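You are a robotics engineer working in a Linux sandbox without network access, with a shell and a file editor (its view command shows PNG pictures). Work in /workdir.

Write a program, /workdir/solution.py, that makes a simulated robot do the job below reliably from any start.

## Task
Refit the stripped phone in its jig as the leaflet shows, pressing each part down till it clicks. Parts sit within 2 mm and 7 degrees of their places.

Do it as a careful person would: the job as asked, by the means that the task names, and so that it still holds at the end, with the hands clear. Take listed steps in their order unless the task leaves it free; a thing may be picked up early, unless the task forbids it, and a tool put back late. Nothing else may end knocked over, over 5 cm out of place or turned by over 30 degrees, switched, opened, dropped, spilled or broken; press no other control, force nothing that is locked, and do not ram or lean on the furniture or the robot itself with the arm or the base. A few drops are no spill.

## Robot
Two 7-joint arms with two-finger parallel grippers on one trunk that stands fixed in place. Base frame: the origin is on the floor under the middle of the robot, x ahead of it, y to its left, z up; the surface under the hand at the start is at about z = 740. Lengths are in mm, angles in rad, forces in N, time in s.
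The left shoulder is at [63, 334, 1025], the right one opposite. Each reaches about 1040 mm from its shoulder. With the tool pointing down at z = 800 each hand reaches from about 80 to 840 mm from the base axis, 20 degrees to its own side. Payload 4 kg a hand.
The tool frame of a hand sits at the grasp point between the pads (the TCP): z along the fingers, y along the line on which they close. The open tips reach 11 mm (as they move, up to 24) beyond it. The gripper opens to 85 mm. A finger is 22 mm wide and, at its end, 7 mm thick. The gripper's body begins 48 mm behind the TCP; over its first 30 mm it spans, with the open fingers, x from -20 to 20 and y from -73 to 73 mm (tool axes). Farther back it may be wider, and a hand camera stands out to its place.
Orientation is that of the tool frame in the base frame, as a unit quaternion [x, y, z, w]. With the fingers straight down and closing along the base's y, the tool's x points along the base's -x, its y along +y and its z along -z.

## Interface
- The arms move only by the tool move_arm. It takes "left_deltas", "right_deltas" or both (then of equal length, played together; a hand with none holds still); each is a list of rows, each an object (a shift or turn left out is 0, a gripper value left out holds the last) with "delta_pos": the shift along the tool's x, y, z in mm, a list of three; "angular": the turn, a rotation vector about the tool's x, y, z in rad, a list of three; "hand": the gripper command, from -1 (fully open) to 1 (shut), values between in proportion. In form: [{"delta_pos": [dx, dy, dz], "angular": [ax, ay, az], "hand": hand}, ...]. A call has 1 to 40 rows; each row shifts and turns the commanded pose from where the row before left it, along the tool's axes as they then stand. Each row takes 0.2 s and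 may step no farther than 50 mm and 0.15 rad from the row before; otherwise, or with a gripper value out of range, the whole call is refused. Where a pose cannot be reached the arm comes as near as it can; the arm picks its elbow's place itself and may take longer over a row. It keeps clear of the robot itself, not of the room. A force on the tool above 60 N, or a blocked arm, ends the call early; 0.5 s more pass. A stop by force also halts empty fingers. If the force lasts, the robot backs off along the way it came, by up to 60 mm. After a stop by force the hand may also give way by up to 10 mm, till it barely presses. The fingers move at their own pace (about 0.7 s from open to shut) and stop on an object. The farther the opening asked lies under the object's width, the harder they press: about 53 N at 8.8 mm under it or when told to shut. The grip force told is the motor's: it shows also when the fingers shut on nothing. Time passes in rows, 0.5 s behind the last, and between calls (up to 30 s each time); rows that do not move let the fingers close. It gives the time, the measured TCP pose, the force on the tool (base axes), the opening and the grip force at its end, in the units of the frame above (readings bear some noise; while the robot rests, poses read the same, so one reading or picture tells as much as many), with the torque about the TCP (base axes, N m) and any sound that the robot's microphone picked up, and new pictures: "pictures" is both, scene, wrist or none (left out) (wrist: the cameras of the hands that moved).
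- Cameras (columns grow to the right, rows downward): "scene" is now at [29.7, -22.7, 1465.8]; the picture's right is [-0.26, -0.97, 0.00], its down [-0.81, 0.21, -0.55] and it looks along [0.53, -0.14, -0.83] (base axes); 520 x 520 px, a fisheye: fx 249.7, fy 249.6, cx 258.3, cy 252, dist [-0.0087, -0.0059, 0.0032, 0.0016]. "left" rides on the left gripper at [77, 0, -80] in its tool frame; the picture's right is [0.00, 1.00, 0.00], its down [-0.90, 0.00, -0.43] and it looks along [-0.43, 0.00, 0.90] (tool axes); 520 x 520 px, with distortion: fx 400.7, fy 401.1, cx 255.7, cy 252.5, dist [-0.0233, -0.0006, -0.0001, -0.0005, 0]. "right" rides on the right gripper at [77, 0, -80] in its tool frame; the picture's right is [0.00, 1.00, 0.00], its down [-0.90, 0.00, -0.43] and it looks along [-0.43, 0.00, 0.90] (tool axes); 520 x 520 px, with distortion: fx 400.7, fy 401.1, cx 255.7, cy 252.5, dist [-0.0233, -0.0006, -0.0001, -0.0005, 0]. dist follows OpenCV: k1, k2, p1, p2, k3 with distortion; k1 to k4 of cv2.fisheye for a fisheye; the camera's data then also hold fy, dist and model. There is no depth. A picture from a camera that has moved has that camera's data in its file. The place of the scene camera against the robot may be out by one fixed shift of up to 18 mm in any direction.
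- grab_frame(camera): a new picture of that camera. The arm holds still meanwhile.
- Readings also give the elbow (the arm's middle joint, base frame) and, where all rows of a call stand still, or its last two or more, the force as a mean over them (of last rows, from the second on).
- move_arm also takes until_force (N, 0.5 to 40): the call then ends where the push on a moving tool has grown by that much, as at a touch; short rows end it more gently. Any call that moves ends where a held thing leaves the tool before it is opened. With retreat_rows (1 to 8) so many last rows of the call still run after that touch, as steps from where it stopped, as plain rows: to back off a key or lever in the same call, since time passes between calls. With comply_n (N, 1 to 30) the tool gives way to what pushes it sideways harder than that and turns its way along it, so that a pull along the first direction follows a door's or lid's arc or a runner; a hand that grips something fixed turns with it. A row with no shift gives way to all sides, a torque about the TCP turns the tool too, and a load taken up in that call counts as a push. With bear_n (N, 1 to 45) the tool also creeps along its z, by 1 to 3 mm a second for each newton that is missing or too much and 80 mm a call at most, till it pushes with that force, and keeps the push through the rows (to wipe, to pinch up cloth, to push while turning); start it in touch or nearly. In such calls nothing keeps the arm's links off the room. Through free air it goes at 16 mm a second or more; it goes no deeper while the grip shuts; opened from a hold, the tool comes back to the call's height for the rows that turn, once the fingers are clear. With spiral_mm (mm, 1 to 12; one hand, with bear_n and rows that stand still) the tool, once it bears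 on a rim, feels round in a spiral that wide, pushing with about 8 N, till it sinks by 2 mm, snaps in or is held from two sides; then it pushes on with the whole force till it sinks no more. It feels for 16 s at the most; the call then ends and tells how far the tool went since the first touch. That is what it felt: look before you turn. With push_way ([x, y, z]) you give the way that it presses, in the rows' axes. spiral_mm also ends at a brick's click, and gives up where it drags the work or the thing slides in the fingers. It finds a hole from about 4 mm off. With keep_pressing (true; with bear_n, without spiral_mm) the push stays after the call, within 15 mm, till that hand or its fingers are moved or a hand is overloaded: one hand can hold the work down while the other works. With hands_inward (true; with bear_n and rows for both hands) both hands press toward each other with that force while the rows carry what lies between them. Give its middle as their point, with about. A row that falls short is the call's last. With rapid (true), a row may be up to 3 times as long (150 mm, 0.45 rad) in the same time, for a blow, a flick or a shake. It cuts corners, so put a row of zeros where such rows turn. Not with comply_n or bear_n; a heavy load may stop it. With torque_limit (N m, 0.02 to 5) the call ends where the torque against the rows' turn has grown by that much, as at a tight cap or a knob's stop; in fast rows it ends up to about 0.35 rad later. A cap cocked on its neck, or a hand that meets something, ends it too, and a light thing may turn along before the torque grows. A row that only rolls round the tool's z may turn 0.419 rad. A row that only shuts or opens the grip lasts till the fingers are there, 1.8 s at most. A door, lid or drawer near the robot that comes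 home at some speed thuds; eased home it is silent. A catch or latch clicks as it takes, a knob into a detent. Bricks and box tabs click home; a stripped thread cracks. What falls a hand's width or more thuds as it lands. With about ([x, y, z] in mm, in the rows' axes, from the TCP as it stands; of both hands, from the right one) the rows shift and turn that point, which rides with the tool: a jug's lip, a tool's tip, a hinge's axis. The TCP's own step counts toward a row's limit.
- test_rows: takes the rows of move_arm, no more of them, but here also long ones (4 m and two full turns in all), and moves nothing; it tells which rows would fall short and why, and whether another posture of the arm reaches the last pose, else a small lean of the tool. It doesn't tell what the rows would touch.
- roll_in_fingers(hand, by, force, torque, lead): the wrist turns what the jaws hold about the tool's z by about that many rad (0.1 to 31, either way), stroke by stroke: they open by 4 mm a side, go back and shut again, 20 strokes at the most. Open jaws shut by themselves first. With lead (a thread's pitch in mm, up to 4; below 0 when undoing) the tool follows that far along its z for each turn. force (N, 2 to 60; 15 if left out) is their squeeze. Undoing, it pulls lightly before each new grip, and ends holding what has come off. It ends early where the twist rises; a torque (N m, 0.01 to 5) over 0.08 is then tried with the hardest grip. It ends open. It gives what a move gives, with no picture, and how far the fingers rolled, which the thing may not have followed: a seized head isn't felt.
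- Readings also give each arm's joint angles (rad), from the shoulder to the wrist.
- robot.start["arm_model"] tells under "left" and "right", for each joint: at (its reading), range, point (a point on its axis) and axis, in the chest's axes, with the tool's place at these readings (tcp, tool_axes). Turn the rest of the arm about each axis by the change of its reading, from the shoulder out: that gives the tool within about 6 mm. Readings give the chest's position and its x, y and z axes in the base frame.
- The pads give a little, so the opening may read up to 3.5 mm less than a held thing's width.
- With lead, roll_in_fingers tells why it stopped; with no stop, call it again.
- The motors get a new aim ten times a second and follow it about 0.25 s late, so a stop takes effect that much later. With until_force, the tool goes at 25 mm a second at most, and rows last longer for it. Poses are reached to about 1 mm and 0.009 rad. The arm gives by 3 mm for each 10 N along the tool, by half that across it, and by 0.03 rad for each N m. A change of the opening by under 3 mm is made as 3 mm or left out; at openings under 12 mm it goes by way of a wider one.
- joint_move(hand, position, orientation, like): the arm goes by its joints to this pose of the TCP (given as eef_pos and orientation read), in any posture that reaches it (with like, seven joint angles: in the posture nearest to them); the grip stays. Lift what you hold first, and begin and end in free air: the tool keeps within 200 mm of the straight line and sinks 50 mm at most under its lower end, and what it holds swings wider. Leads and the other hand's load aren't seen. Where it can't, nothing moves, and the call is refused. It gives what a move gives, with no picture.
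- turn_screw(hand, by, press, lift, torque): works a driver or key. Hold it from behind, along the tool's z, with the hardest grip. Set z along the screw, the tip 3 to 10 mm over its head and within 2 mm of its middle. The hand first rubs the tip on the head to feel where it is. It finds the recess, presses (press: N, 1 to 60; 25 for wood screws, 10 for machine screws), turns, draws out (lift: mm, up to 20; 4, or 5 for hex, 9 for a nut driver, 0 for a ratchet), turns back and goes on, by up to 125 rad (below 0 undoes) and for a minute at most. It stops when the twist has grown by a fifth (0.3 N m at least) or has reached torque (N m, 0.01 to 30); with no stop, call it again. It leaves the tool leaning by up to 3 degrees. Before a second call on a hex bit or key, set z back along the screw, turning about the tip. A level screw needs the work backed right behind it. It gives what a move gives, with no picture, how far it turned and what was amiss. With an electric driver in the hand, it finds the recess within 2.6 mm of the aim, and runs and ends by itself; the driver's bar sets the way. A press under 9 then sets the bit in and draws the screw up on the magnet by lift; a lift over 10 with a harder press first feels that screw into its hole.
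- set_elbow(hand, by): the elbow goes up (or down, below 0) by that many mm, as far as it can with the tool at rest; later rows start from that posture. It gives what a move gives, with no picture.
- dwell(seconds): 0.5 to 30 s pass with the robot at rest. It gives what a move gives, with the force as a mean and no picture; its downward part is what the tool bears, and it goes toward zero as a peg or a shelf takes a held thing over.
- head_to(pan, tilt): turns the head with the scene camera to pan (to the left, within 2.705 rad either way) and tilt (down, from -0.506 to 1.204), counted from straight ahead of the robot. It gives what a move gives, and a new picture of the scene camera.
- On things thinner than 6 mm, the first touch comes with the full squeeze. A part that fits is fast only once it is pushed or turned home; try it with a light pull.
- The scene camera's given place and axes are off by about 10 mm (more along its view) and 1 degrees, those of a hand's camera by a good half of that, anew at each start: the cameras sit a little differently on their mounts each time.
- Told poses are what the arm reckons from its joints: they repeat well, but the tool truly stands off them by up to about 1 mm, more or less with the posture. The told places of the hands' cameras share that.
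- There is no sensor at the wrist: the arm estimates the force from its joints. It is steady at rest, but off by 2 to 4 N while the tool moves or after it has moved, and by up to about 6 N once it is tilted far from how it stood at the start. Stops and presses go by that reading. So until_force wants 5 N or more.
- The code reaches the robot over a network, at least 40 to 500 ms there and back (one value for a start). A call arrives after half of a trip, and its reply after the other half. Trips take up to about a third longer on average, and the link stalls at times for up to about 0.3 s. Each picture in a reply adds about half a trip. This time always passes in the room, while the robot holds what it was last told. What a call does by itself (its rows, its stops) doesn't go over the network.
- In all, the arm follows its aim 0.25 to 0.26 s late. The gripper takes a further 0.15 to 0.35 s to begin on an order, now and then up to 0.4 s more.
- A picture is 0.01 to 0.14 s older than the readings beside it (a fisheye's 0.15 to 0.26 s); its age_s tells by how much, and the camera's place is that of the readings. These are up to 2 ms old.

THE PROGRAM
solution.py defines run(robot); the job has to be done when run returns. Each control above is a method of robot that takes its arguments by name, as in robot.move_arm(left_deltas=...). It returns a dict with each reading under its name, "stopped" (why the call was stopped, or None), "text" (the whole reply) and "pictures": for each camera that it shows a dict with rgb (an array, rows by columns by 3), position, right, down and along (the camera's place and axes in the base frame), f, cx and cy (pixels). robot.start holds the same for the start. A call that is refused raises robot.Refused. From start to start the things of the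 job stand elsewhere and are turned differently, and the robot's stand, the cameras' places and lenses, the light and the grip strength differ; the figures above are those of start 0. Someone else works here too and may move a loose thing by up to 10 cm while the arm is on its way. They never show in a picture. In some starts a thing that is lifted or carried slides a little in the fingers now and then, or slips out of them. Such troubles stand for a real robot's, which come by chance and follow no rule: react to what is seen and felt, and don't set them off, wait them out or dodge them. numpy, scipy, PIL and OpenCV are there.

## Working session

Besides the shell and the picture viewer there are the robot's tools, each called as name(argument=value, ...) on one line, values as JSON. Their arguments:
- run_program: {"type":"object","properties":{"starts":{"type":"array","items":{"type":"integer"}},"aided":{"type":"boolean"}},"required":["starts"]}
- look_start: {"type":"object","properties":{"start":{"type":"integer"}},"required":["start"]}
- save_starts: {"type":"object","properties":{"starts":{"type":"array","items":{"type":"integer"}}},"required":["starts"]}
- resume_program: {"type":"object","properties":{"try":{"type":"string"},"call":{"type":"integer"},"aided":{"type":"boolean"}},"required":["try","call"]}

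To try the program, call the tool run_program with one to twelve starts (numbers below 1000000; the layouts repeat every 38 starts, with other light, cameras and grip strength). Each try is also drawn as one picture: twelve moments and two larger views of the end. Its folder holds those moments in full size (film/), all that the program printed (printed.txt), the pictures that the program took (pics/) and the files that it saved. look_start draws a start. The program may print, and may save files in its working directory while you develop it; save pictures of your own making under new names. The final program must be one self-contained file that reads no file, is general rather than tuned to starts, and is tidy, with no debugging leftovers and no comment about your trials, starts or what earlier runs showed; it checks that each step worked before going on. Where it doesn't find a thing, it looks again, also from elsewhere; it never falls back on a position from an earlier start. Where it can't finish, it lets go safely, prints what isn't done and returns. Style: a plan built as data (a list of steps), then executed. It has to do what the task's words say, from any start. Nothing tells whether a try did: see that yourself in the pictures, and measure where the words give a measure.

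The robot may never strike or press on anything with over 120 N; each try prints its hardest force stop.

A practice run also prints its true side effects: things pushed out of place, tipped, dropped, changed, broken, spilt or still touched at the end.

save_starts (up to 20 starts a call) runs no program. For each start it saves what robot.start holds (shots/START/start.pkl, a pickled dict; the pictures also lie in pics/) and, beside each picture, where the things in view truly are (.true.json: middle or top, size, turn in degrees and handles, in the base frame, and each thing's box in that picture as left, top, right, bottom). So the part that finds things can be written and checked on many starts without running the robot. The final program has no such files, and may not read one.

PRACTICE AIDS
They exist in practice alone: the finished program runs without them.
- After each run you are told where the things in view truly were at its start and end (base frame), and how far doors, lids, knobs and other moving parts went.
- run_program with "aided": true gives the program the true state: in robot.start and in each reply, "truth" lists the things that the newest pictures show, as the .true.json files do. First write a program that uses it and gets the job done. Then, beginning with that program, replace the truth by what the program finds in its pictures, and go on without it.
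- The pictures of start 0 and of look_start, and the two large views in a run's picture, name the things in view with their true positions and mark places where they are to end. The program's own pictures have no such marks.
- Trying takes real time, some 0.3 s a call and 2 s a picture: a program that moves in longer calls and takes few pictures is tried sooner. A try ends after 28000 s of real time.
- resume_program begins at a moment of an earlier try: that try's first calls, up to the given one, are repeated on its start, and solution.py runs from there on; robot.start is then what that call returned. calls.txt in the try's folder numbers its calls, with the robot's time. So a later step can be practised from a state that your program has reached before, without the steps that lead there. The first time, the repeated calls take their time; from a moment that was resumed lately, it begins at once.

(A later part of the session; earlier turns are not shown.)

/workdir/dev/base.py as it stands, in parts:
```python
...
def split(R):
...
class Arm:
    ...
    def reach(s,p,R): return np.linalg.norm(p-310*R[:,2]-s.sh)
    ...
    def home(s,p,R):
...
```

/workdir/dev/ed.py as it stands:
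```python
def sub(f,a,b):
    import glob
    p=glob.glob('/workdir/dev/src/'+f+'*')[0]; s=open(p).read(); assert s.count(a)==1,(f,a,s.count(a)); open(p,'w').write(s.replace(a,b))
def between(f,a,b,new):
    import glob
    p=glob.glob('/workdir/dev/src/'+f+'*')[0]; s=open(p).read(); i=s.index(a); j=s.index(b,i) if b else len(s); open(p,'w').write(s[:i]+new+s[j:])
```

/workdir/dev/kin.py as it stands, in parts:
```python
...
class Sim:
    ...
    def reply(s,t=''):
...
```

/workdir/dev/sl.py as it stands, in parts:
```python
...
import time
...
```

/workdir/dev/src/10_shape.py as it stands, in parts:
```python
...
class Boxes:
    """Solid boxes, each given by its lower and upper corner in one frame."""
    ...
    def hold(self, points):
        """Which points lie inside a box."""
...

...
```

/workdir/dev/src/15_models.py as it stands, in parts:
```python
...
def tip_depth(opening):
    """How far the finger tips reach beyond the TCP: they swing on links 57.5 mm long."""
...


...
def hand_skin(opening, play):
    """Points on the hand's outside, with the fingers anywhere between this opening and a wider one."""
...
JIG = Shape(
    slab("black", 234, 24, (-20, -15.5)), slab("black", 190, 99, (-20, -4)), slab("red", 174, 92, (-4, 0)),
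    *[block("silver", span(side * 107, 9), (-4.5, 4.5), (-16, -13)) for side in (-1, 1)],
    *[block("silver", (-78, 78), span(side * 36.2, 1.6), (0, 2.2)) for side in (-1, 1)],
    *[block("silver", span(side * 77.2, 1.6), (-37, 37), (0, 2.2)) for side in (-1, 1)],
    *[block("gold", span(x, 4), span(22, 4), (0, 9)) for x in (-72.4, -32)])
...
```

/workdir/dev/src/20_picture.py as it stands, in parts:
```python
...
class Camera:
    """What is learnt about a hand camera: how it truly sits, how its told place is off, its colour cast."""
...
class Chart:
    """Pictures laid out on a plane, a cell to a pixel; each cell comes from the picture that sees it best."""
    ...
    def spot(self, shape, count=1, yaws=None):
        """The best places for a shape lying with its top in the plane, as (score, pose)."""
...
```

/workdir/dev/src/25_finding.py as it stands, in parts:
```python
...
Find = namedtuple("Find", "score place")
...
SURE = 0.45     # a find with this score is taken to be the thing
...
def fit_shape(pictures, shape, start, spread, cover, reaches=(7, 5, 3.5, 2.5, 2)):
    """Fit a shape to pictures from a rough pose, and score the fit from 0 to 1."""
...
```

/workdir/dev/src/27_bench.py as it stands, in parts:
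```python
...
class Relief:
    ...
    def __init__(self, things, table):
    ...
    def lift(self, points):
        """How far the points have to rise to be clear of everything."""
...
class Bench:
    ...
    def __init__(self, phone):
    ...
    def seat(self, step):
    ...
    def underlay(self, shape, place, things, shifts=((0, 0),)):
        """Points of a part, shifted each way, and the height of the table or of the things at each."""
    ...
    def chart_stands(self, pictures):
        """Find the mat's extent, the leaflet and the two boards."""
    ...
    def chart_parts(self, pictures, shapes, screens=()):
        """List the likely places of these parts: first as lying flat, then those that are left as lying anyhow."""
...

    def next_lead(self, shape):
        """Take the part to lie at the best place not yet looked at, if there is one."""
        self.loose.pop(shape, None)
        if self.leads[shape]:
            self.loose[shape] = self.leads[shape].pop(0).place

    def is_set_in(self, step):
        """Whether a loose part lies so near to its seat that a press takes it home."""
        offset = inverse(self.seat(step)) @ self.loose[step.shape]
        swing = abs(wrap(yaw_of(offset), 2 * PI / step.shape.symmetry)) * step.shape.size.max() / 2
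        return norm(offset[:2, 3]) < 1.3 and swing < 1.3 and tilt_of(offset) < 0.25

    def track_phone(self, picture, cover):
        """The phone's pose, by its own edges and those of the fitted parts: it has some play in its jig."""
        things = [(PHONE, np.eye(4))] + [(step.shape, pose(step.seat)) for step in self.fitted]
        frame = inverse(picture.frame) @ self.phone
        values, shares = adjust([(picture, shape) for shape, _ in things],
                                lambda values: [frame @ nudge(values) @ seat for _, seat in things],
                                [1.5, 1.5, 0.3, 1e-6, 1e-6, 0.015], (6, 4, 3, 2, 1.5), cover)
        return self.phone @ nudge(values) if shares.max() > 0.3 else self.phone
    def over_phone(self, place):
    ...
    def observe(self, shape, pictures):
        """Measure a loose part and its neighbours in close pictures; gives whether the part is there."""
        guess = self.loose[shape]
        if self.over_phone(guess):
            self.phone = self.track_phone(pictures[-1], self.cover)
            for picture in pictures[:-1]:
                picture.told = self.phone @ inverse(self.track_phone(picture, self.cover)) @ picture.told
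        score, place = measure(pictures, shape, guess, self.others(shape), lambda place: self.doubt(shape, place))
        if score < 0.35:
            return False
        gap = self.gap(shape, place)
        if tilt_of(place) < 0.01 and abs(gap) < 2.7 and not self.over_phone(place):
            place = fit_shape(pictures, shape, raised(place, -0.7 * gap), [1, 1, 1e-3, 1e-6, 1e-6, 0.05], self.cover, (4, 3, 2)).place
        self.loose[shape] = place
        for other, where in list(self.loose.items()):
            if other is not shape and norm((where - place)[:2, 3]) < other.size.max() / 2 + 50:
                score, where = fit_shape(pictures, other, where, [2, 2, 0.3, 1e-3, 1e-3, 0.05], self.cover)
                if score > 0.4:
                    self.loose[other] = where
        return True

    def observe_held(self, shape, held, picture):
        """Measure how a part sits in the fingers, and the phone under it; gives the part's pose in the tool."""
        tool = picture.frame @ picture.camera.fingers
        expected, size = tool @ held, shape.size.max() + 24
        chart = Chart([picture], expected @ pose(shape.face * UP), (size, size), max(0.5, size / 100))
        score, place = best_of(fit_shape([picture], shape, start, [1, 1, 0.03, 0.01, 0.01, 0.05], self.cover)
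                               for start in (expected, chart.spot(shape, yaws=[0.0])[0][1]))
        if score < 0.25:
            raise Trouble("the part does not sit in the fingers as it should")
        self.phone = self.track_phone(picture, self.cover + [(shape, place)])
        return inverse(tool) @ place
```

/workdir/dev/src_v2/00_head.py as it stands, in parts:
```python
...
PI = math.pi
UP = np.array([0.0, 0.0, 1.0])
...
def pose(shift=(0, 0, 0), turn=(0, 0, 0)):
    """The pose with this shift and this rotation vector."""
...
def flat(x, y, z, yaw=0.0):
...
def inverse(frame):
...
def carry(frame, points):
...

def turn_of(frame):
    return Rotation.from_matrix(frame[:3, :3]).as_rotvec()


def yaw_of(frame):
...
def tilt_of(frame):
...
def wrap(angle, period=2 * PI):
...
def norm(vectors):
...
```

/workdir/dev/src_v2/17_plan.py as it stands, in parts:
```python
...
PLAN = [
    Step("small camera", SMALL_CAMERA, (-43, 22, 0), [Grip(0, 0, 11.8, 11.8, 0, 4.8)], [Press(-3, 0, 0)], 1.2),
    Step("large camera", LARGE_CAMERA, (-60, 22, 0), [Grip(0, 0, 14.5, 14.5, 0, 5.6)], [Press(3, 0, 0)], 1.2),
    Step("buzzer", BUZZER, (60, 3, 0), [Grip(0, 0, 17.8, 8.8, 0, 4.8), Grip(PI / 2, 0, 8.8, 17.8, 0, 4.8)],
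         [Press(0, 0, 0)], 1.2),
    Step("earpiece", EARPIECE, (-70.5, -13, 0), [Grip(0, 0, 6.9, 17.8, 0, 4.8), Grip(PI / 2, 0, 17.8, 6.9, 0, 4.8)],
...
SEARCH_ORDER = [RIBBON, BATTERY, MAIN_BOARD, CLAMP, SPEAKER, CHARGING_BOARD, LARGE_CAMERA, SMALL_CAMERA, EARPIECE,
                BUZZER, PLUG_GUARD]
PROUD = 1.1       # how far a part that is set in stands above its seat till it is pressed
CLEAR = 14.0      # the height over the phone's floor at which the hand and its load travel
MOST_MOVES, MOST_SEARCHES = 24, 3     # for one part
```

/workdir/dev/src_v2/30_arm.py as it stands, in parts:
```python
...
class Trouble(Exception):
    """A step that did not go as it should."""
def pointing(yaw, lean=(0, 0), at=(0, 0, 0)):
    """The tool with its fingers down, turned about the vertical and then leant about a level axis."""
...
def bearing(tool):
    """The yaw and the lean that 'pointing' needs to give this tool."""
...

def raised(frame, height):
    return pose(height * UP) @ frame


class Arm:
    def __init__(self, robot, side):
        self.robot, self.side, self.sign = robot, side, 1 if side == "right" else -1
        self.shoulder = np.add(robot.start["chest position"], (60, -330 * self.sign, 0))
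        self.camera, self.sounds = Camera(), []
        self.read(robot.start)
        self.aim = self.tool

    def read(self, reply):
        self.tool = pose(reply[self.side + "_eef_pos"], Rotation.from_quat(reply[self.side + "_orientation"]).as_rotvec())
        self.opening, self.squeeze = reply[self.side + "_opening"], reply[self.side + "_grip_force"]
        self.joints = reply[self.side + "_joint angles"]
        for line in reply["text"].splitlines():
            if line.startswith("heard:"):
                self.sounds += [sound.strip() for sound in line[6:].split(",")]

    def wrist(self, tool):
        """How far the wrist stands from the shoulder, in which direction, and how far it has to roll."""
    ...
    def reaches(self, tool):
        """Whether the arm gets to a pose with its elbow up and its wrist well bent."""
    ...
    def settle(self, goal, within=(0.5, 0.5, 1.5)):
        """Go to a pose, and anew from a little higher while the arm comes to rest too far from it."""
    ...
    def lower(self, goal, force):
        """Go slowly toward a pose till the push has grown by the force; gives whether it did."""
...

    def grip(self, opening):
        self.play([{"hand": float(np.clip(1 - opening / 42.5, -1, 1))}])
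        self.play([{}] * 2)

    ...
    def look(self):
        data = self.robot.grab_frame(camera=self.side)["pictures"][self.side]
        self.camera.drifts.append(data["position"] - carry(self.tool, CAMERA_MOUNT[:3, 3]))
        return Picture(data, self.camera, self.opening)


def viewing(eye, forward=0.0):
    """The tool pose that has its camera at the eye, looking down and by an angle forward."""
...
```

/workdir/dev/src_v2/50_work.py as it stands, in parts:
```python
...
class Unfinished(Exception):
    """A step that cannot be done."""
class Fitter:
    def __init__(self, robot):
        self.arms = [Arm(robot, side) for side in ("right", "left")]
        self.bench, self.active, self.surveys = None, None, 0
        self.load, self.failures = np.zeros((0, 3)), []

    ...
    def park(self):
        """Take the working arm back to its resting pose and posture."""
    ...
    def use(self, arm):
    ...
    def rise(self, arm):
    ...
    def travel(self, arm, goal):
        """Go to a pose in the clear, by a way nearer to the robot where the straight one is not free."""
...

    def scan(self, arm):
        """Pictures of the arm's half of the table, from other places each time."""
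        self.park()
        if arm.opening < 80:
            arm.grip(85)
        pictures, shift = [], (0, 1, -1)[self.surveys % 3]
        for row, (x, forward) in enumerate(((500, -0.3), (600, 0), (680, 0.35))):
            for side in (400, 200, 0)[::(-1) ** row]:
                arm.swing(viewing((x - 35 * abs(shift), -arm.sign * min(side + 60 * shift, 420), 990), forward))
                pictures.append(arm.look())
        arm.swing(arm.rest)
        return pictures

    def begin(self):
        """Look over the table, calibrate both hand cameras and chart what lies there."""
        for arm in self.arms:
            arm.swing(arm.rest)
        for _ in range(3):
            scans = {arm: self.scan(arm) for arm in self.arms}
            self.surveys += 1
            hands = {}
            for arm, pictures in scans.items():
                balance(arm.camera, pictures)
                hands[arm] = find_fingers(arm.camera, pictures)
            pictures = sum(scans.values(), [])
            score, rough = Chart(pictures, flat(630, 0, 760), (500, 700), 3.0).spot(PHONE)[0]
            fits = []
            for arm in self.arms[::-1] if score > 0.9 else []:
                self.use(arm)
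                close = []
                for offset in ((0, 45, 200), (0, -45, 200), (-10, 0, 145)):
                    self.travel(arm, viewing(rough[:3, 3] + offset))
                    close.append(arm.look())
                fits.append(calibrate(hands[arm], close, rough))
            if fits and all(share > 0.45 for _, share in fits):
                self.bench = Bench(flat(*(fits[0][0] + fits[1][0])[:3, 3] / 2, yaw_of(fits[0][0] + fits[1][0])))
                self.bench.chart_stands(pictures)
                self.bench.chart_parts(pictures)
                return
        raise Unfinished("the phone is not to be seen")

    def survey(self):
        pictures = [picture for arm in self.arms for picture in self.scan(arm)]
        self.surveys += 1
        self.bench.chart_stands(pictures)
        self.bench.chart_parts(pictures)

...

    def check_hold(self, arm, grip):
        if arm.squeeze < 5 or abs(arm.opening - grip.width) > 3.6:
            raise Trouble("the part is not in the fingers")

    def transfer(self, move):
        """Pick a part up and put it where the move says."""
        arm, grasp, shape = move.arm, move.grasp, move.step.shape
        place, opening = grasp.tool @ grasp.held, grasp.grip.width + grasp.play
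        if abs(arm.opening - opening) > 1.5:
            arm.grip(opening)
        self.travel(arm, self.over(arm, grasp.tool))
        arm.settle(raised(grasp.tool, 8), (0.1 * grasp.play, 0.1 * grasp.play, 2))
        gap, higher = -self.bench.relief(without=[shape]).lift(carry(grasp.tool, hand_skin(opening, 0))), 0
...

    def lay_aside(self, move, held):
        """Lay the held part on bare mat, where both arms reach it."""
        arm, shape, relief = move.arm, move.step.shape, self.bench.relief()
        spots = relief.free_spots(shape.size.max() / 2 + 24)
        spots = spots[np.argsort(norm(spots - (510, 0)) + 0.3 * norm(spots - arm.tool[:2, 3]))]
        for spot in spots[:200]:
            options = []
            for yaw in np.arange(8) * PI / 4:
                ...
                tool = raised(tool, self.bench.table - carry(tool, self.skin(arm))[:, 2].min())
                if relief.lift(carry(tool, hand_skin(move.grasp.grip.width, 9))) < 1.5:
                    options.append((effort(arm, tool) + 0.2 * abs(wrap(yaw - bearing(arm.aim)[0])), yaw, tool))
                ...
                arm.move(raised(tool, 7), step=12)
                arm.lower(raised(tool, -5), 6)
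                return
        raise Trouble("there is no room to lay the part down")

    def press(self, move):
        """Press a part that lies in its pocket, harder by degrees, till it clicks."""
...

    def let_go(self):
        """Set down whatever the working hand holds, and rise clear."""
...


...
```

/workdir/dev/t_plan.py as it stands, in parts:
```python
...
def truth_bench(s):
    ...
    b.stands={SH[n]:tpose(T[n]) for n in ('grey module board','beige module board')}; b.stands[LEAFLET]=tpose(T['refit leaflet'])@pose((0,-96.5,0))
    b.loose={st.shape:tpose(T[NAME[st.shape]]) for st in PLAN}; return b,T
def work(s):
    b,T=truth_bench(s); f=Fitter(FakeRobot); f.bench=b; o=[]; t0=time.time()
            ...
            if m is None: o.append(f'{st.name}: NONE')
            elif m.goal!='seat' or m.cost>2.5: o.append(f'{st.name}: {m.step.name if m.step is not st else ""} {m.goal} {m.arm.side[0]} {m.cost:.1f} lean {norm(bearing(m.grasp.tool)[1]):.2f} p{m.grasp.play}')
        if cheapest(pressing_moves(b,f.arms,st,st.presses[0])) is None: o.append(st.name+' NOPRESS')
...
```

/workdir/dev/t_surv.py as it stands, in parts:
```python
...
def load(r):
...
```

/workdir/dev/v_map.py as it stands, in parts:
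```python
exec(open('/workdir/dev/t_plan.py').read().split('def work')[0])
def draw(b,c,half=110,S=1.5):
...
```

View /tmp/a.png

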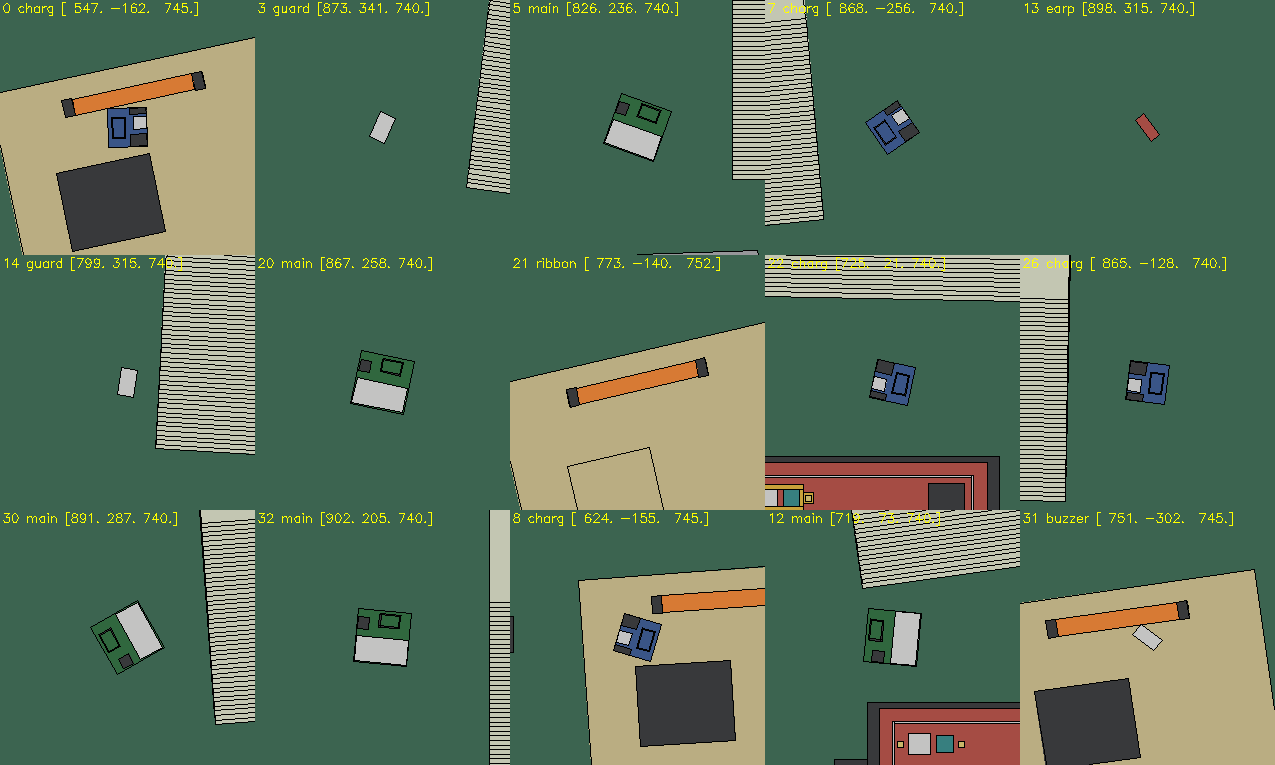

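```bash
cd /workdir; cat > dev/src/40_moves.py <<'E'
# ---------------------------------------------------------------- choosing moves

# A move begins with the tool at a pose and the fingers at an opening.  Its kind is "seat" or "aside" (take the part,
# which then is 'held' so in the tool, and put it in its pocket or, at that 'pitch', on the mat), "drag" or "push"
# (slide it by the 'shift' with shut fingers on it or behind it), "press" or "look".
Move = namedtuple("Move", "cost kind step arm tool opening grip held pitch shift", defaults=[None] * 4)

PITCHES = (0, 0.1, 0.2, 0.35, 0.5, 0.65, 0.8, -0.1, -0.2, -0.35, -0.5, -0.65)     # above 0 the camera swings up
COMPASS = np.arange(12) * PI / 6


def pitched(yaw, pitch):
    return pointing(yaw) @ pose(turn=(0, pitch, 0))


def finger_ends(opening, pitch, inset):
    """Takes a frame at the fingers' ends, near their lower corner if they are pitched, to the tool's."""
    return pose(((11 - inset) * np.clip(pitch / 0.2, -1, 1), 0, -tip_depth(opening)))


def grasps(step, place, relief, pitches):
    """All ways (cost, tool, opening, grip, held) to take a part so that the hand is clear and both pads get enough of it."""
    for turn, grip in product(range(step.shape.symmetry), step.grips):
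        part = place @ flat(0, 0, 0, turn * 2 * PI / step.shape.symmetry)
        frame = part @ flat(grip.middle, 0, (grip.low + grip.high) / 2, grip.turn)
        spread = np.mgrid[-0.475:0.5:0.05, -0.5:0.6, -0.475:0.5:0.05].transpose(2, 1, 3, 0).reshape(2, -1, 3)
        faces = carry(frame, spread * (grip.length, grip.width, grip.high - grip.low))
        slope, yaw = math.asin(np.clip(frame[2, 1], -1, 1)), math.atan2(frame[1, 1], frame[0, 1]) - PI / 2
        if abs(slope) > 0.6:
            continue
        tips = [(x, y * grip.width, tip_depth(grip.width)) for x in (-11, 11) for y in (-0.5, 0.5)]
        enough = min(30.0, grip.length * (grip.high - grip.low - 2.1))
        rolls = (0, slope / 2, slope) if abs(slope) > 0.07 else (0, 0.12, -0.12) if grip.width < 13 and len(pitches) > 1 else (0,)
        for roll, flip, pitch, slide in product(rolls, (0, PI), pitches, (0, -3, 3, -6, 6, -10, 10, -14, 14)):
            level = flat(*frame[:3, 3], yaw)
            tool = level @ pose((slide, 0, 0), (roll, 0, 0)) @ pitched(flip, pitch) @ finger_ends(grip.width, pitch, 4)
            tool = raised(tool, faces[..., 2].min() + 0.7 - carry(tool, tips)[:, 2].min())
            squared = level @ pose(turn=(roll - slope, 0, 0)) @ inverse(level) @ part
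            for play in (9, 5):
                clear = raised(tool, max(0, relief.lift(carry(tool, hand_skin(grip.width, play))) + 0.6))
                x, _, z = carry(inverse(clear), faces).T
                area = ((abs(x) < 10) & (z < tips[0][2] - 1.3)).mean(0).min() * grip.length * (grip.high - grip.low)
                if area > min(8.0, 0.6 * enough):
                    cost = 3 * abs(pitch) + 6 * abs(roll - slope) + 0.08 * abs(slide) + 0.15 * (9 - play)
                    yield cost + 3 * max(0, 1 - area / enough), clear, grip.width + play, grip, inverse(clear) @ squared


def effort(arm, tool):
    """The cost of getting the arm to a pose: infinite out of reach."""
    if not (arm.reaches(tool) and arm.reaches(raised(tool, 35))):
        return math.inf
    distance, _, roll = arm.wrist(tool)
    return max(0, distance - 660) / 80 + 3 * max(0, abs(roll) - 2.1) ** 2 + max(0, 330 - distance) / 80


def detour(arm, tool):
    """A small cost that keeps the choice with the arm and the posture of the last look."""
    return 0.4 * (norm(arm.aim[:3, 3] - tool[:3, 3]) > 150) + 0.4 * min(1, 3 * norm(turn_of(inverse(arm.aim) @ tool)))


def taking_moves(bench, arms, step, place, relief, pitches=PITCHES):
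    """The possible moves that take a part from that place to its seat or, dearer, lay it down nearer and flatter."""
    lean_to = PI / 2 if tilt_of(place) > 2.2 else 0
    for cost, tool, opening, grip, held in grasps(step, place, relief, pitches):
        costs = {arm: cost + effort(arm, tool) for arm in arms}
        if min(costs.values()) == math.inf:
            continue
        at_seat = raised(bench.seat(step), PROUD) @ inverse(held)
        drop = relief.lift(carry(at_seat, hand_skin(grip.width, 4))) + 0.3
        swing = abs(wrap(yaw_of(tool @ held) - yaw_of(bench.phone)))
        righting, pitch = min((3 * abs(tilt_of(pitched(0, pitch) @ held) - lean_to) + 0.5 * abs(pitch), pitch) for pitch in PITCHES)
        stand = np.ptp(carry(pitched(0, pitch) @ held, step.shape.solids.vertices)[..., 2])
        for arm, cost in costs.items():
            move = Move(cost + detour(arm, tool), "aside", step, arm, tool, opening, grip, held, pitch)
            if tilt_of(place) < 0.07 and drop < step.drop:
                yield move._replace(kind="seat", cost=move.cost + effort(arm, at_seat) + 0.5 * max(drop, 0) + 0.3 * swing)
            if righting < 2.0:
                yield move._replace(cost=move.cost + 4 + 2 * righting + 0.1 * stand)


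def free_shifts(bench, shape, lying):
    """Level shifts of a part on which it meets nothing new and ends in the open on the same surface."""
    things, body = bench.supports + bench.others(shape), carry(lying, shape.solids.skin(3))
    body[:, 2] = np.maximum(body[:, 2], body[:, 2].min() + 1.5)
    for angle in COMPASS:
        way, met = np.array([math.cos(angle), math.sin(angle), 0]), math.inf
        for length in range(0, 165, 5):
            before, met = met, sum(other.solids.hold(carry(inverse(frame), body + length * way)).sum() for other, frame in things)
            if met > before:
                break
            if length in (15, 30, 50, 75, 100, 130, 160):
                points, heights = bench.underlay(shape, pose(length * way) @ lying, things, product((-4, 4), repeat=2))
                if abs(heights - points[:, 2].min()).max() < 1:
                    yield length * way


def sliding_moves(bench, arms, step):
    """The possible moves that slide a part to where it is easy to take."""
    shape, place = step.shape, bench.loose[step.shape]
    lying = raised(place, -bench.gap(shape, place))
    floor = carry(lying, shape.solids.vertices)[..., 2].min()
    if 0.07 < tilt_of(place) < 1.2:
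        lying = flat(*place[:2, 3], floor, yaw_of(place))
    with_it, relief, skin = bench.relief(), bench.relief(without=[shape]), hand_skin(0, 0)
    ends = [(cheapest(taking_moves(bench, arms, step, pose(shift) @ lying, relief, (0,))), shift)
            for shift in free_shifts(bench, shape, lying)]
    ends = sorted(((move.cost + norm(shift) / 80, shift) for move, shift in ends if move), key=lambda end: end[0])
    top = carry(place, (step.grips[0].middle, 0, shape.height * (tilt_of(place) < 1.2)))
    for (cost, shift), yaw, pitch in product(ends[:10], COMPASS, PITCHES[:7]):
        way, ends_at = shift / norm(shift), pitched(yaw, pitch) @ finger_ends(0, 4 * pitch, 0)
        starts = []
        if floor < bench.table + 1:
            tool = pose(top) @ ends_at
            starts.append(("drag", raised(tool, with_it.lift(carry(tool, skin))), 0, 2.5))
        if abs(wrap(yaw - math.atan2(way[1], way[0]), PI / 2)) < 0.1:
            behind = (pose((*(place[:2, 3] - back * way[:2]), floor + 1)) @ ends_at for back in range(8, 70, 2))
            tool = next((tool for tool in behind if with_it.lift(carry(tool, skin)) < -0.5), None)
            starts += [("push", pose(-2 * way) @ tool, 4, 0.5)] if tool is not None else []
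        for kind, tool, slack, room in starts:
            path = [pose(length * way) @ tool for length in np.arange(0, norm(shift) + slack + 5, 5)]
            if all(relief.lift(carry(point, skin)) < -room for point in path):
                for arm in arms:
                    total = 2.5 + cost + max(effort(arm, tool), effort(arm, path[-1])) + detour(arm, tool) + pitch + slack / 4
                    yield Move(total, kind, step, arm, tool, 35, shift=shift + slack * way)


def clearing_moves(bench, arms, step):
    """The possible moves that lay aside a neighbour which keeps a part from being taken."""
    place = bench.loose[step.shape]
    for other in PLAN:
        where = bench.loose.get(other.shape)
        if other is not step and where is not None and norm((where - place)[:2, 3]) < other.shape.size.max() / 2 + 50:
            then = cheapest(taking_moves(bench, arms, step, place, bench.relief(without=[step.shape, other.shape])))
            for move in taking_moves(bench, arms, other, where, bench.relief(without=[other.shape])) if then else []:
                if move.kind == "aside":
                    yield move._replace(cost=move.cost + then.cost - 1.5)


def pressing_moves(bench, arms, step, press):
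    """The possible ways to put the fingers' ends on a part that lies at its seat."""
    top = raised(bench.seat(step), PROUD + step.shape.height)
    for arm, flip, pitch in product(arms, (0, PI), PITCHES):
        tool = top @ flat(press.x, press.y, 0, step.grips[0].turn) @ pitched(flip, pitch) @ finger_ends(press.opening, 4 * pitch, 0)
        yield Move(effort(arm, tool) + detour(arm, tool) + 8 * abs(pitch), "press", step, arm, tool, step.grips[0].width + 9)


def looking_moves(bench, arms, step):
    """The possible poses from which to look at a part for which there is no other move yet."""
    place, relief = bench.loose[step.shape], bench.relief()
    for arm, yaw, pitch, up in product(arms, COMPASS, PITCHES[:7], (30, 60)):
        tool = pose(place[:3, 3] + up * UP) @ pitched(yaw, pitch) @ finger_ends(45, 0, 0)
        if relief.lift(carry(tool, hand_skin(45, 0))) < -3:
            yield Move(effort(arm, tool) + detour(arm, tool) + pitch + up / 100, "look", step, arm, tool, 45)


def alike(one, other):
    """Whether two moves put the same arm to the same part in about the same posture."""
    change = inverse(one.tool) @ other.tool
    return one.step is other.step and one.arm is other.arm and norm(change[:3, 3]) < 25 and norm(turn_of(change)) < 0.3


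def cheapest(moves, tried=()):
    """The best of the moves; those like one that has been tried count as dearer."""
    best = None
    for move in sorted((move for move in moves if move.cost < math.inf), key=lambda move: move.cost):
        if best is None or move.cost < best.cost:
            cost = move.cost + 1.5 * sum((move.grip is None) == (old.grip is None) and alike(move, old) for old in tried)
            best = move._replace(cost=cost) if best is None or cost < best.cost else best
    return best
E
cat > /tmp/e.py <<'E'
exec(open('/workdir/dev/ed.py').read())
sub('30','''    def __init__(self, robot, side):
        self.robot, self.side, self.sign''','''    def __init__(self, robot, side, sounds):
        self.robot, self.side, self.sign''')
sub('30','self.camera, self.sounds = Camera(), []','self.camera, self.sounds = Camera(), sounds')
sub('30','''        self.joints = reply[self.side + "_joint angles"]
''','''        self.joints = reply[self.side + "_joint angles"]
        self.listen(reply)

    def listen(self, reply):
''')
sub('30','''        data = self.robot.grab_frame(camera=self.side)["pictures"][self.side]
''','''        reply = self.robot.grab_frame(camera=self.side)
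        self.listen(reply)
        data = reply["pictures"][self.side]
''')
sub('30','''    def grip(self, opening):''','''    def bear(self, force):
        """Push along the fingers with this force for a while."""
        self.play([{}] * 8, bear_n=force)
        self.aim = self.tool

    def grip(self, opening):''')
between('27','    def next_lead','    def is_set_in','''    def next_lead(self, shape):
        """Take the part to lie at the best place not yet looked at, if there is one."""
        self.loose.pop(shape, None)
        if self.leads[shape]:
            score, self.loose[shape] = self.leads[shape].pop(0)
            if score > SURE:
                self.leads[shape] = []

    def miss(self, shape):
        """Note that a part is not where it was taken to lie."""
        self.missed[shape].append(self.loose[shape])
        self.next_lead(shape)

    def release(self, shape, place):
        """Note a part as let go at this pose, from where it sinks onto what is under it."""
        points, heights = self.underlay(shape, place, self.supports + self.others(shape))
        self.loose[shape] = raised(place, -max(0, (points[:, 2] - heights).min() - 2))

''')
sub('27','''        self.loose[shape] = place
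        for other''','''        self.loose[shape], self.leads[shape], self.missed[shape] = place, [], []
        for other''')
between('27','    def observe_held',None,'''    def observe_held(self, shape, held, picture):
        """Measure how a part sits in the fingers, and the phone under it; gives a find of the part's pose in the tool."""
        tool = picture.frame @ picture.camera.fingers
        expected, size = tool @ held, shape.size.max() + 24
        chart = Chart([picture], expected @ pose(shape.face * UP), (size, size), max(0.5, size / 100))
        spots = [spot for _, spot in chart.spot(shape, 2, np.arange(-1, 2) * 0.04)]
        finds = [fit_shape([picture], shape, start, [1, 1, 0.03, 0.01, 0.01, 0.05], self.cover) for start in [expected] + spots]
        score, place = max(finds, key=lambda find: find.score - 0.03 * norm((find.place - expected)[:3, 3]))
        place = place if score > 0.25 else expected
        self.phone = self.track_phone(picture, self.cover + [(shape, place)])
        return Find(score, inverse(tool) @ place)
''')
sub('00','''def turn_of(frame):''','''def raised(frame, height):
    return pose(height * UP) @ frame


def turn_of(frame):''')
sub('30','''def raised(frame, height):
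    return pose(height * UP) @ frame


''','')
sub('50','''        self.arms = [Arm(robot, side) for side in ("right", "left")]
        self.bench, self.active, self.surveys = None, None, 0
        self.load, self.failures = np.zeros((0, 3)), []''','''        self.sounds = []
        self.arms = [Arm(robot, side, self.sounds) for side in ("right", "left")]
        self.bench, self.active, self.surveys = None, None, 0
        self.load, self.tried = np.zeros((0, 3)), []''')
between('50','    def scan(self','    def begin','''    def scan(self, arm, near=None):
        """Pictures of the arm's half of the table, or of its part near a place; from other places each time."""
        shift, views = (0, 1, -1)[self.surveys % 3], []
        for row, (x, forward) in enumerate(((500, -0.3), (600, 0), (680, 0.35))):
            for side in (400, 200, 0)[::(-1) ** row]:
                x_seen, y = x + 250 * forward, -arm.sign * min(side + 60 * shift, 420)
                if near is None or (abs(near[:2, 3] - (x_seen, y)) < (220, 170)).all():
                    views.append(viewing((x - 35 * abs(shift), y, 990), forward))
        pictures = []
        if views:
            self.park()
            arm.grip(85)
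            for view in views:
                arm.swing(view)
                pictures.append(arm.look())
            arm.swing(arm.rest)
        return pictures

''')
sub('50','self.bench.chart_parts(pictures)\n                return','self.bench.chart_parts(pictures, SEARCH_ORDER, [(JIG, self.bench.phone)])\n                return')
between('50','    def survey(self)','    def check_hold','''    def search(self, shape, attempt):
        """Look for a part anew: first around where it was missed, then over the whole table."""
        bench = self.bench
        near = bench.missed[shape][0] if attempt == 0 and bench.missed[shape] else None
        pictures = [picture for arm in self.arms for picture in self.scan(arm, near)]
        self.surveys += 1
        if near is not None:
            bench.chart_parts(pictures, [shape], [] if bench.over_phone(near) else [(JIG, bench.phone)])
        else:
            bench.chart_stands(pictures)
            bench.chart_parts(pictures, [step.shape for step in PLAN if step not in bench.fitted], [(JIG, bench.phone)] * (attempt % 2))

    def inspect(self, move):
        """Measure a part and its neighbours in two pictures from over where a move begins; gives whether it is there."""
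        arm = move.arm
        self.use(arm)
        self.rise(arm)
        if abs(arm.opening - move.opening) > 3:
            arm.grip(move.opening)
        skin, relief = self.skin(arm), self.bench.relief()
        over = self.over(arm, move.tool)
        ahead = flat(0, 0, 0, yaw_of(over))[:3, :3]
        others = [pose(ahead @ shift) @ over for shift in ((-50, 0, 0), (-30, 35, 10), (-30, -35, 10), (0, 45, 15),
                                                           (0, -45, 15), (35, 0, 20), (0, 0, 40))]
        others = [other for other in others if arm.reaches(other) and relief.lift(carry(other, skin)) < -3]
        pictures = []
        for view in others[:1] + [over]:
            self.travel(arm, view)
            pictures.append(arm.look())
        return self.bench.observe(move.step.shape, pictures)

    # ------------------------------------------------------------ deciding

    def choose(self, step):
        """The best next move for a part: press it, take it, or first shift it or what is in its way."""
        bench, arms, place = self.bench, self.arms, self.bench.loose[step.shape]
        just_pressed = self.tried and self.tried[-1].step is step and self.tried[-1].kind == "press"
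        moves = list(taking_moves(bench, arms, step, place, bench.relief(without=[step.shape])))
        if bench.is_set_in(step) and not (just_pressed and cheapest(moves)):
            return cheapest(pressing_moves(bench, arms, step, step.presses[0]))
        best = cheapest(moves, self.tried)
        if (best is None or best.cost > 4) and not bench.over_phone(place):
            best = cheapest([*moves, *sliding_moves(bench, arms, step), *clearing_moves(bench, arms, step)], self.tried)
        return best or cheapest(looking_moves(bench, arms, step), self.tried)

    def advance(self, step):
        """Look at a part from where the next move begins, anew if that changes the choice, and make the move."""
        move = self.choose(step)
        for _ in range(2):
            if move is None:
                self.bench.miss(step.shape)
                return
            try:
                seen = self.inspect(move)
            except Trouble as trouble:
                print(f"{move.step.name}: {trouble}")
                self.tried.append(move._replace(kind="look"))
                return
            if not seen:
                self.tried.append(move._replace(kind="look"))
                self.bench.miss(move.step.shape)
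                return
            looked, move = move, self.choose(step)
            if move and alike(looked, move):
                break
        if move:
            self.make(move)

    def make(self, move):
        """Carry out a move; where it goes wrong, the hand lets go and the part is looked at anew."""
        actions = {"seat": self.transfer, "aside": self.transfer, "drag": self.slide, "push": self.slide, "press": self.press}
        try:
            if move.kind not in actions:
                raise Trouble("there is no way to take it")
            self.use(move.arm)
            actions[move.kind](move)
        except Trouble as trouble:
            print(f"{move.step.name}: {trouble}")
            self.let_go()
        self.tried.append(move)

    def fit(self, step):
        """Bring one part to its seat and press it home."""
        searches = 0
        for _ in range(MOST_MOVES):
            if step.shape in self.bench.loose:
                self.advance(step)
                searches *= bool(self.bench.missed[step.shape])
            elif searches < MOST_SEARCHES:
                self.search(step.shape, searches)
                searches += 1
            if step in self.bench.fitted:
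                return
        raise Unfinished(f"the {step.name} could not be " + ("fitted" if step.shape in self.bench.loose else "found"))

    # ------------------------------------------------------------ handling

''')
between('50','    def transfer(self','    def lay_aside','''    def approach(self, move, opening, within):
        """Bring the fingers, at that opening, to just over where a move begins."""
        arm = move.arm
        if abs(arm.opening - opening) > 1.5:
            arm.grip(opening)
        self.travel(arm, self.over(arm, move.tool))
        arm.settle(raised(move.tool, 8), (within, within, 2))

    def pick(self, move):
        """Feel for the ground beside a part and take it; gives its pose in the tool."""
        arm, tool = move.arm, move.tool
        self.approach(move, move.opening, 0.1 * (move.opening - move.grip.width))
        gap, higher = -self.bench.relief(without=[move.step.shape]).lift(carry(tool, hand_skin(move.opening, 0))), 0
        if gap < 3 and arm.lower(raised(tool, -10), 6):
            higher = max(-1.5, arm.tool[2, 3] - tool[2, 3] + gap + 0.3)
            if higher > 2.2:
                raise Trouble("something is in the way of the fingers")
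        arm.settle(raised(tool, higher), (1.2, 1.2, 0.45))
        arm.grip(move.grip.width - 4)
        self.check_hold(arm, move.grip)
        return pose((inverse(arm.tool) @ raised(tool, higher))[:3, 3] * (1, 0, 1)) @ move.held

    def transfer(self, move):
        """Pick a part up and put it where the move says."""
        arm, shape = move.arm, move.step.shape
        held = self.pick(move)
        self.sounds.clear()
        self.load = carry(held, shape.solids.skin(4))
        del self.bench.loose[shape]
        try:
            self.rise(arm)
            self.check_hold(arm, move.grip)
            held = self.set_in(move, held) if move.kind == "seat" else self.lay_aside(move, held)
            self.check_hold(arm, move.grip)
        finally:
            self.bench.release(shape, arm.tool @ held)
        arm.grip(move.grip.width + 4)
        self.load = self.load[:0]
        self.rise(arm)

    def set_in(self, move, held):
        """Measure the held part against the phone and lower it into its pocket; gives its pose in the tool."""
        arm, step, bench = move.arm, move.step, self.bench
        self.travel(arm, self.over(arm, bench.seat(step) @ inverse(held)))
        self.check_hold(arm, move.grip)
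        score, held = bench.observe_held(step.shape, held, arm.look())
        if score < 0.25 and not any(old.step is step and old.kind == "seat" for old in self.tried):
            print(f"{step.name}: it does not sit in the fingers as it should")
            return self.lay_aside(move, held)
        goal = raised(bench.seat(step), PROUD) @ inverse(held)
        for _ in range(3):
            arm.settle(raised(goal, 6))
            arm.lower(raised(goal, -10), 8)
            if norm((arm.tool - goal)[:2, 3]) < 0.9:
                break
        return held

''')
sub('50','move.grasp.grip.width, 9','move.grip.width, 9')
sub('50','''                arm.lower(raised(tool, -5), 6)
                return
''','''                arm.lower(raised(tool, -5), 6)
                return held
''')
sub('50','where both arms reach it."""','where both arms reach it; gives its pose in the tool."""')
between('50','    def press(self','    def let_go','''    def slide(self, move):
        """Shift a part with shut fingers, which bear lightly on it or pass just over the ground behind it."""
        arm, shape = move.arm, move.step.shape
        self.approach(move, 0, 1)
        if not arm.lower(raised(move.tool, -8), 6) or arm.tool[2, 3] > move.tool[2, 3] + 3:
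            raise Trouble("the fingers do not touch down where they should")
        start = raised(move.tool, arm.tool[2, 3] - move.tool[2, 3] + (-3 if move.kind == "drag" else 1.5))
        arm.move(start)
        arm.move(pose(move.shift) @ start, step=5, until_force=25)
        self.bench.loose[shape] = pose((*(arm.tool - start)[:2, 3], 0)) @ self.bench.loose[shape]
        if move.kind == "push":
            arm.move(pose(-3 * move.shift / norm(move.shift)) @ arm.aim)
        self.rise(arm)

    def press(self, move):
        """Press a part that lies in its pocket, harder by degrees, till it clicks."""
        step, arm = move.step, move.arm
        for press in step.presses:
            move = cheapest(pressing_moves(self.bench, [arm], step, press))
            if move is None:
                continue
            self.approach(move, press.opening, 1)
            if not arm.lower(raised(move.tool, -10), 8):
                raise Trouble("it is not in its pocket")
            for force in (20, 32, 45):
                arm.bear(force)
                if self.sounds[-1:] == ["snap"]:
                    break
            self.rise(arm)
            if self.sounds[-1:] == ["snap"]:
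                del self.bench.loose[step.shape]
                self.bench.fitted.append(step)
                self.sounds.clear()
                return
        raise Trouble("it does not click")

''')
sub('17','MOST_MOVES, MOST_SEARCHES = 24, 3 ','MOST_MOVES, MOST_SEARCHES = 24, 4 ')
E
python3 /tmp/e.py; python3 - <<'E'
s=open('/workdir/dev/t_plan.py').read()
s=s.replace("""elif m.goal!='seat' or m.cost>2.5: o.append(f'{st.name}: {m.step.name if m.step is not st else ""} {m.goal} {m.arm.side[0]} {m.cost:.1f} lean {norm(bearing(m.grasp.tool)[1]):.2f} p{m.grasp.play}')""","""elif m.kind!='seat' or m.cost>3.5: o.append(f'{st.name[:8]}: {m.step.name if m.step is not st else ""} {m.kind} {m.arm.side[0]} {m.cost:.1f} lean {norm(bearing(m.tool)[1]):.2f} '+(f'p{m.opening-m.grip.width:.0f}' if m.grip else '' if m.shift is None else str(m.shift[:2].round())))""")
s=s.replace("b.loose={st.shape","b.room=Boxes([(0,-900,b.table),(1200,900,1000)]); b.loose={st.shape")
open('/workdir/dev/t_plan.py','w').write(s)
E
cat /tmp/surv.txt; time python3 dev/t_plan.py 0 3 4 5 6 7 13 14 15 20 21 22 26 30 31 32
```

```text
0 22s charging:  look r 0.7 lean 0.00 
3 22s plug gua:  drag l 7.7 lean 0.50 [-113.   65.]
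4 23s plug gua:  seat l 5.4 lean 0.50 p9
5 22s main boa:  drag l 6.4 lean 0.35 [-50.   0.]
6 21s charging: ribbon aside r 6.5 lean 0.00 p9
7 21s charging:  drag r 8.4 lean 0.50 [-100.    0.]
13 27s earpiece:  drag l 7.7 lean 0.50 [-130.    0.] | charging: ribbon aside r 8.3 lean 0.00 p9
14 22s plug gua:  drag l 6.6 lean 0.65 [-65.  37.]
15 29s small ca:  aside l 5.4 lean 0.00 p9 | large ca:  seat r 4.9 lean 0.35 p9 | earpiece:  seat r 5.4 lean 0.35 p5 | camera c:  aside l 5.3 lean 0.00 p9 | ribbon:  seat r 3.6 lean 0.20 p9 | plug gua:  seat r 4.8 lean 0.35 p9
20 38s small ca:  seat l 5.1 lean 0.35 p9 | main boa:  drag l 6.9 lean 0.50 [-100.    0.]
21 20s battery:  seat r 3.5 lean 0.10 p9 | ribbon:  look r 1.4 lean 0.20 
22 22s charging:  drag l 7.6 lean 0.20 [-13.   7.]
26 20s charging:  drag r 9.8 lean 0.80 [-113.  -65.]
30 27s small ca:  seat r 5.1 lean 0.20 p9 | main boa:  look l 1.8 lean 0.65 
31 27s small ca:  seat l 4.6 lean 0.20 p9 | buzzer: ribbon aside r 6.1 lean 0.00 p9
32 18s small ca:  seat l 5.1 lean 0.35 p9 | main boa:  drag l 7.7 lean 0.50 [-130.    0.]
real	3m18.118s
user	3m5.945s
sys	0m0.973s
```

```bash
cd /workdir; cat /tmp/surv.txt; cat > dev/tmp.py <<'E'
exec(open('/workdir/dev/t_plan.py').read().split('def work')[0])
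def setup(s,n):
    b,T=truth_bench(s); st=[x for x in PLAN if n in x.name][0]
    for x in PLAN[:PLAN.index(st)]: del b.loose[x.shape]; b.fitted.append(x)
    f=Fitter(FakeRobot); f.bench=b; return b,st,f
for s,n in ((0,'charg'),(30,'main'),(22,'charg')):
    b,st,f=setup(s,n); p=b.loose[st.shape]; rel=b.relief(without=[st.shape])
    for sh in free_shifts(b,st.shape,p):
        m=cheapest(taking_moves(b,f.arms,st,pose(sh)@p,rel,(0,)))
        if m or s==0: print(s,sh[:2].round(),m and (m.kind,m.arm.side[0],round(m.cost,1)),end='; ')
    print()
b,st,f=setup(21,'ribbon'); p=b.loose[st.shape]
for c,t,o,g,h in sorted(grasps(st,p,b.relief(without=[st.shape]),PITCHES),key=lambda x:f.arms[0].wrist(x[1])[0])[:400:40]: print(round(c,1),np.round(f.arms[0].wrist(t),2),f.arms[0].reaches(t),bearing(t)[1].round(2))
E
python3 dev/tmp.py
```

```text
028_start93 90s boards 0.8 0.8 leaflet [2. 2.]
   buzzer t29 ranks [1]: 0.45@178(612.5,-248.8,752.3 y-57.4 t90) 0.35@3
0 [ -0. -50.] ('seat', 'r', np.float64(3.1)); 0 [ -0. -75.] ('seat', 'r', np.float64(2.2)); 
30 [-113.   65.] ('seat', 'l', np.float64(2.6)); 30 [-139.   80.] ('seat', 'l', np.float64(2.3)); 30 [-130.    0.] ('seat', 'l', np.float64(2.4)); 30 [-139.  -80.] ('seat', 'l', np.float64(2.5)); 
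22 [ 0. 30.] ('seat', 'l', np.float64(3.8)); 22 [ 0. 50.] ('seat', 'l', np.float64(3.8)); 22 [ 0. 75.] ('seat', 'l', np.float64(3.7)); 22 [  0. 100.] ('seat', 'l', np.float64(3.6)); 22 [  0. 130.] ('seat', 'l', np.float64(3.5)); 22 [-7. 13.] ('seat', 'l', np.float64(3.8)); 22 [-15.  26.] ('seat', 'l', np.float64(3.7)); 22 [-13.   7.] ('seat', 'l', np.float64(3.8)); 22 [-15.   0.] ('seat', 'l', np.float64(3.8)); 22 [-13.  -7.] ('seat', 'l', np.float64(4.1)); 22 [ -0. -75.] ('seat', 'r', np.float64(4.1)); 22 [  -0. -100.] ('seat', 'r', np.float64(3.8)); 
1.7 [739.81   0.24   1.56] False [0.19 0.04]
1.7 [740.85   0.28  -1.63] False [-0.19 -0.04]
0.4 [743.04   0.32   1.48] False [ 0. -0.]
```

```bash
cd /workdir; cat > /tmp/e.py <<'E'
exec(open('/workdir/dev/ed.py').read())
sub('40','COMPASS = np.arange(12) * PI / 6','COMPASS = np.arange(24) * PI / 12')
sub('40','''            tool = raised(tool, faces[..., 2].min() + 0.7 - carry(tool, tips)[:, 2].min())
''','''            tool = raised(tool, (np.sort(faces[..., 2].min(1)) + 0.7 - np.sort(carry(tool, tips)[..., 2].min(1))).min())
''')
sub('40','''        tips = [(x, y * grip.width, tip_depth(grip.width)) for x in (-11, 11) for y in (-0.5, 0.5)]''','''        depth = tip_depth(grip.width)
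        tips = [[(x, y * grip.width, depth) for x in (-11, 11)] for y in (-0.5, 0.5)]''')
sub('40','(z < tips[0][2] - 1.3)','(z < depth - 1.3)')
between('40','    for (cost, shift), yaw, pitch in product(ends','def clearing_moves','''    for yaw, pitch in product(COMPASS, PITCHES[:7]):
        ends_at = pitched(yaw, pitch) @ finger_ends(0, 4 * pitch, 0)
        on_top = raised(pose(top) @ ends_at, with_it.lift(carry(pose(top) @ ends_at, skin)))
        for cost, shift in ends[:12] if any(arm.reaches(on_top) for arm in arms) else []:
            way, starts = shift / norm(shift), [("drag", on_top, 0, 2.5)] * bool(floor < bench.table + 1)
            if abs(wrap(yaw - math.atan2(way[1], way[0]), PI / 2)) < 0.1:
                behind = (pose((*(place[:2, 3] - back * way[:2]), floor + 1)) @ ends_at for back in range(8, 70, 2))
                tool = next((tool for tool in behind if with_it.lift(carry(tool, skin)) < -0.5), None)
                starts += [("push", pose(-2 * way) @ tool, 4, 0.5)] if tool is not None else []
            for kind, tool, slack, room in starts:
                path = [pose(length * way) @ tool for length in np.linspace(0, norm(shift) + slack, int(norm(shift) / 8) + 2)]
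                if all(relief.lift(carry(point, skin)) < -room for point in path):
                    for arm in arms:
                        total = 2.5 + cost + max(effort(arm, tool), effort(arm, path[-1])) + detour(arm, tool) + pitch + slack / 4
                        yield Move(total, kind, step, arm, tool, 35, shift=shift + slack * way)


''')
sub('40','product(arms, COMPASS, PITCHES[:7], (30, 60))','product(arms, COMPASS[::2], PITCHES[:7], (30, 60))')
E
python3 /tmp/e.py; time python3 dev/t_plan.py 0 21 30 6 26 33; cat /tmp/surv.txt
```

```text
0 22s charging:  look r 0.7 lean 0.00 
21 20s battery:  seat r 3.5 lean 0.10 p9 | ribbon:  look r 1.4 lean 0.20 
30 35s small ca:  seat r 5.1 lean 0.20 p9 | main boa:  drag l 8.6 lean 0.65 [-130.    0.]
6 21s charging: ribbon aside r 6.5 lean 0.00 p9
26 26s charging:  drag r 9.7 lean 0.65 [-113. -113.]
33 15s 
028_start93 90s boards 0.8 0.8 leaflet [2. 2.]
   buzzer t29 ranks [1]: 0.45@178(612.5,-248.8,752.3 y-57.4 t90) 0.35@3
real	1m10.534s
user	1m8.132s
sys	0m0.488s
```

```bash
cd /workdir; python3 - <<'E'
s=open('dev/tmp.py').read().split("for s,n in")[0]
s+='''
b,st,f=setup(21,'ribbon'); p=b.loose[st.shape]
for c,t,o,g,h in sorted(grasps(st,p,b.relief(without=[st.shape]),PITCHES),key=lambda x:f.arms[0].wrist(x[1])[0])[:60:6]: print(round(c,1),np.round(f.arms[0].wrist(t),2),f.arms[0].reaches(t),f.arms[0].reaches(raised(t,35)),bearing(t)[1].round(2))
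b,st,f=setup(0,'charg'); p=b.loose[st.shape]; rel=b.relief(without=[st.shape]); wi=b.relief(); skin=hand_skin(0,0)
for sh in free_shifts(b,st.shape,p):
    way=sh/norm(sh); print(sh[:2].round(),end=': ')
    for k in range(4):
        e=pitched(math.atan2(way[1],way[0])+k*PI/2,0)@finger_ends(0,0,0)
        print([round(wi.lift(carry(pose((*(p[:2,3]-back*way[:2]),746))@e,skin))) for back in range(20,50,4)],[round(rel.lift(carry(pose((*(p[:2,3]+back*way[:2]),746))@e,skin))) for back in range(-30,30,10)],end=' ') if k<2 else 0
    print()
'''
open('dev/tmp.py','w').write(s)
E
python3 dev/tmp.py
```

```text
1.7 [739.81   0.24   1.56] False False [0.19 0.04]
2.2 [740.09   0.23   1.56] False False [-0.1  -0.02]
1.3 [740.15   0.24  -1.59] False False [-0.1  -0.02]
1.9 [740.2    0.25   1.55] False False [-0.1  -0.02]
0.4 [740.3    0.2   -1.55] False False [ 0. -0.]
0.1 [740.37   0.2    1.6 ] False False [ 0. -0.]
0.6 [740.55   0.19  -1.54] False False [ 0. -0.]
1.7 [740.85   0.28   1.52] False False [-0.19 -0.04]
1.3 [741.09   0.28   1.52] False False [0.1  0.02]
1.1 [741.26   0.28  -1.63] False False [0.1  0.02]
[-13. -48.]: [10, 10, 10, 10, 10, 10, 10, 10] [10, 10, 10, 6, 7, 7] [10, 10, 10, 10, 10, 10, 10, 10] [10, 10, 10, -1, -1, -1] 
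[-19. -72.]: [10, 10, 10, 10, 10, 10, 10, 10] [10, 10, 10, 6, 7, 7] [10, 10, 10, 10, 10, 10, 10, 10] [10, 10, 10, -1, -1, -1] 
[ -0. -50.]: [6, 10, 10, 10, 10, 10, 10, 10] [10, 6, 6, 6, -1, -1] [10, 10, 10, 10, 10, 10, 10, 10] [10, 10, 10, -1, -1, -1] 
[ -0. -75.]: [6, 10, 10, 10, 10, 10, 10, 10] [10, 6, 6, 6, -1, -1] [10, 10, 10, 10, 10, 10, 10, 10] [10, 10, 10, -1, -1, -1] 
```

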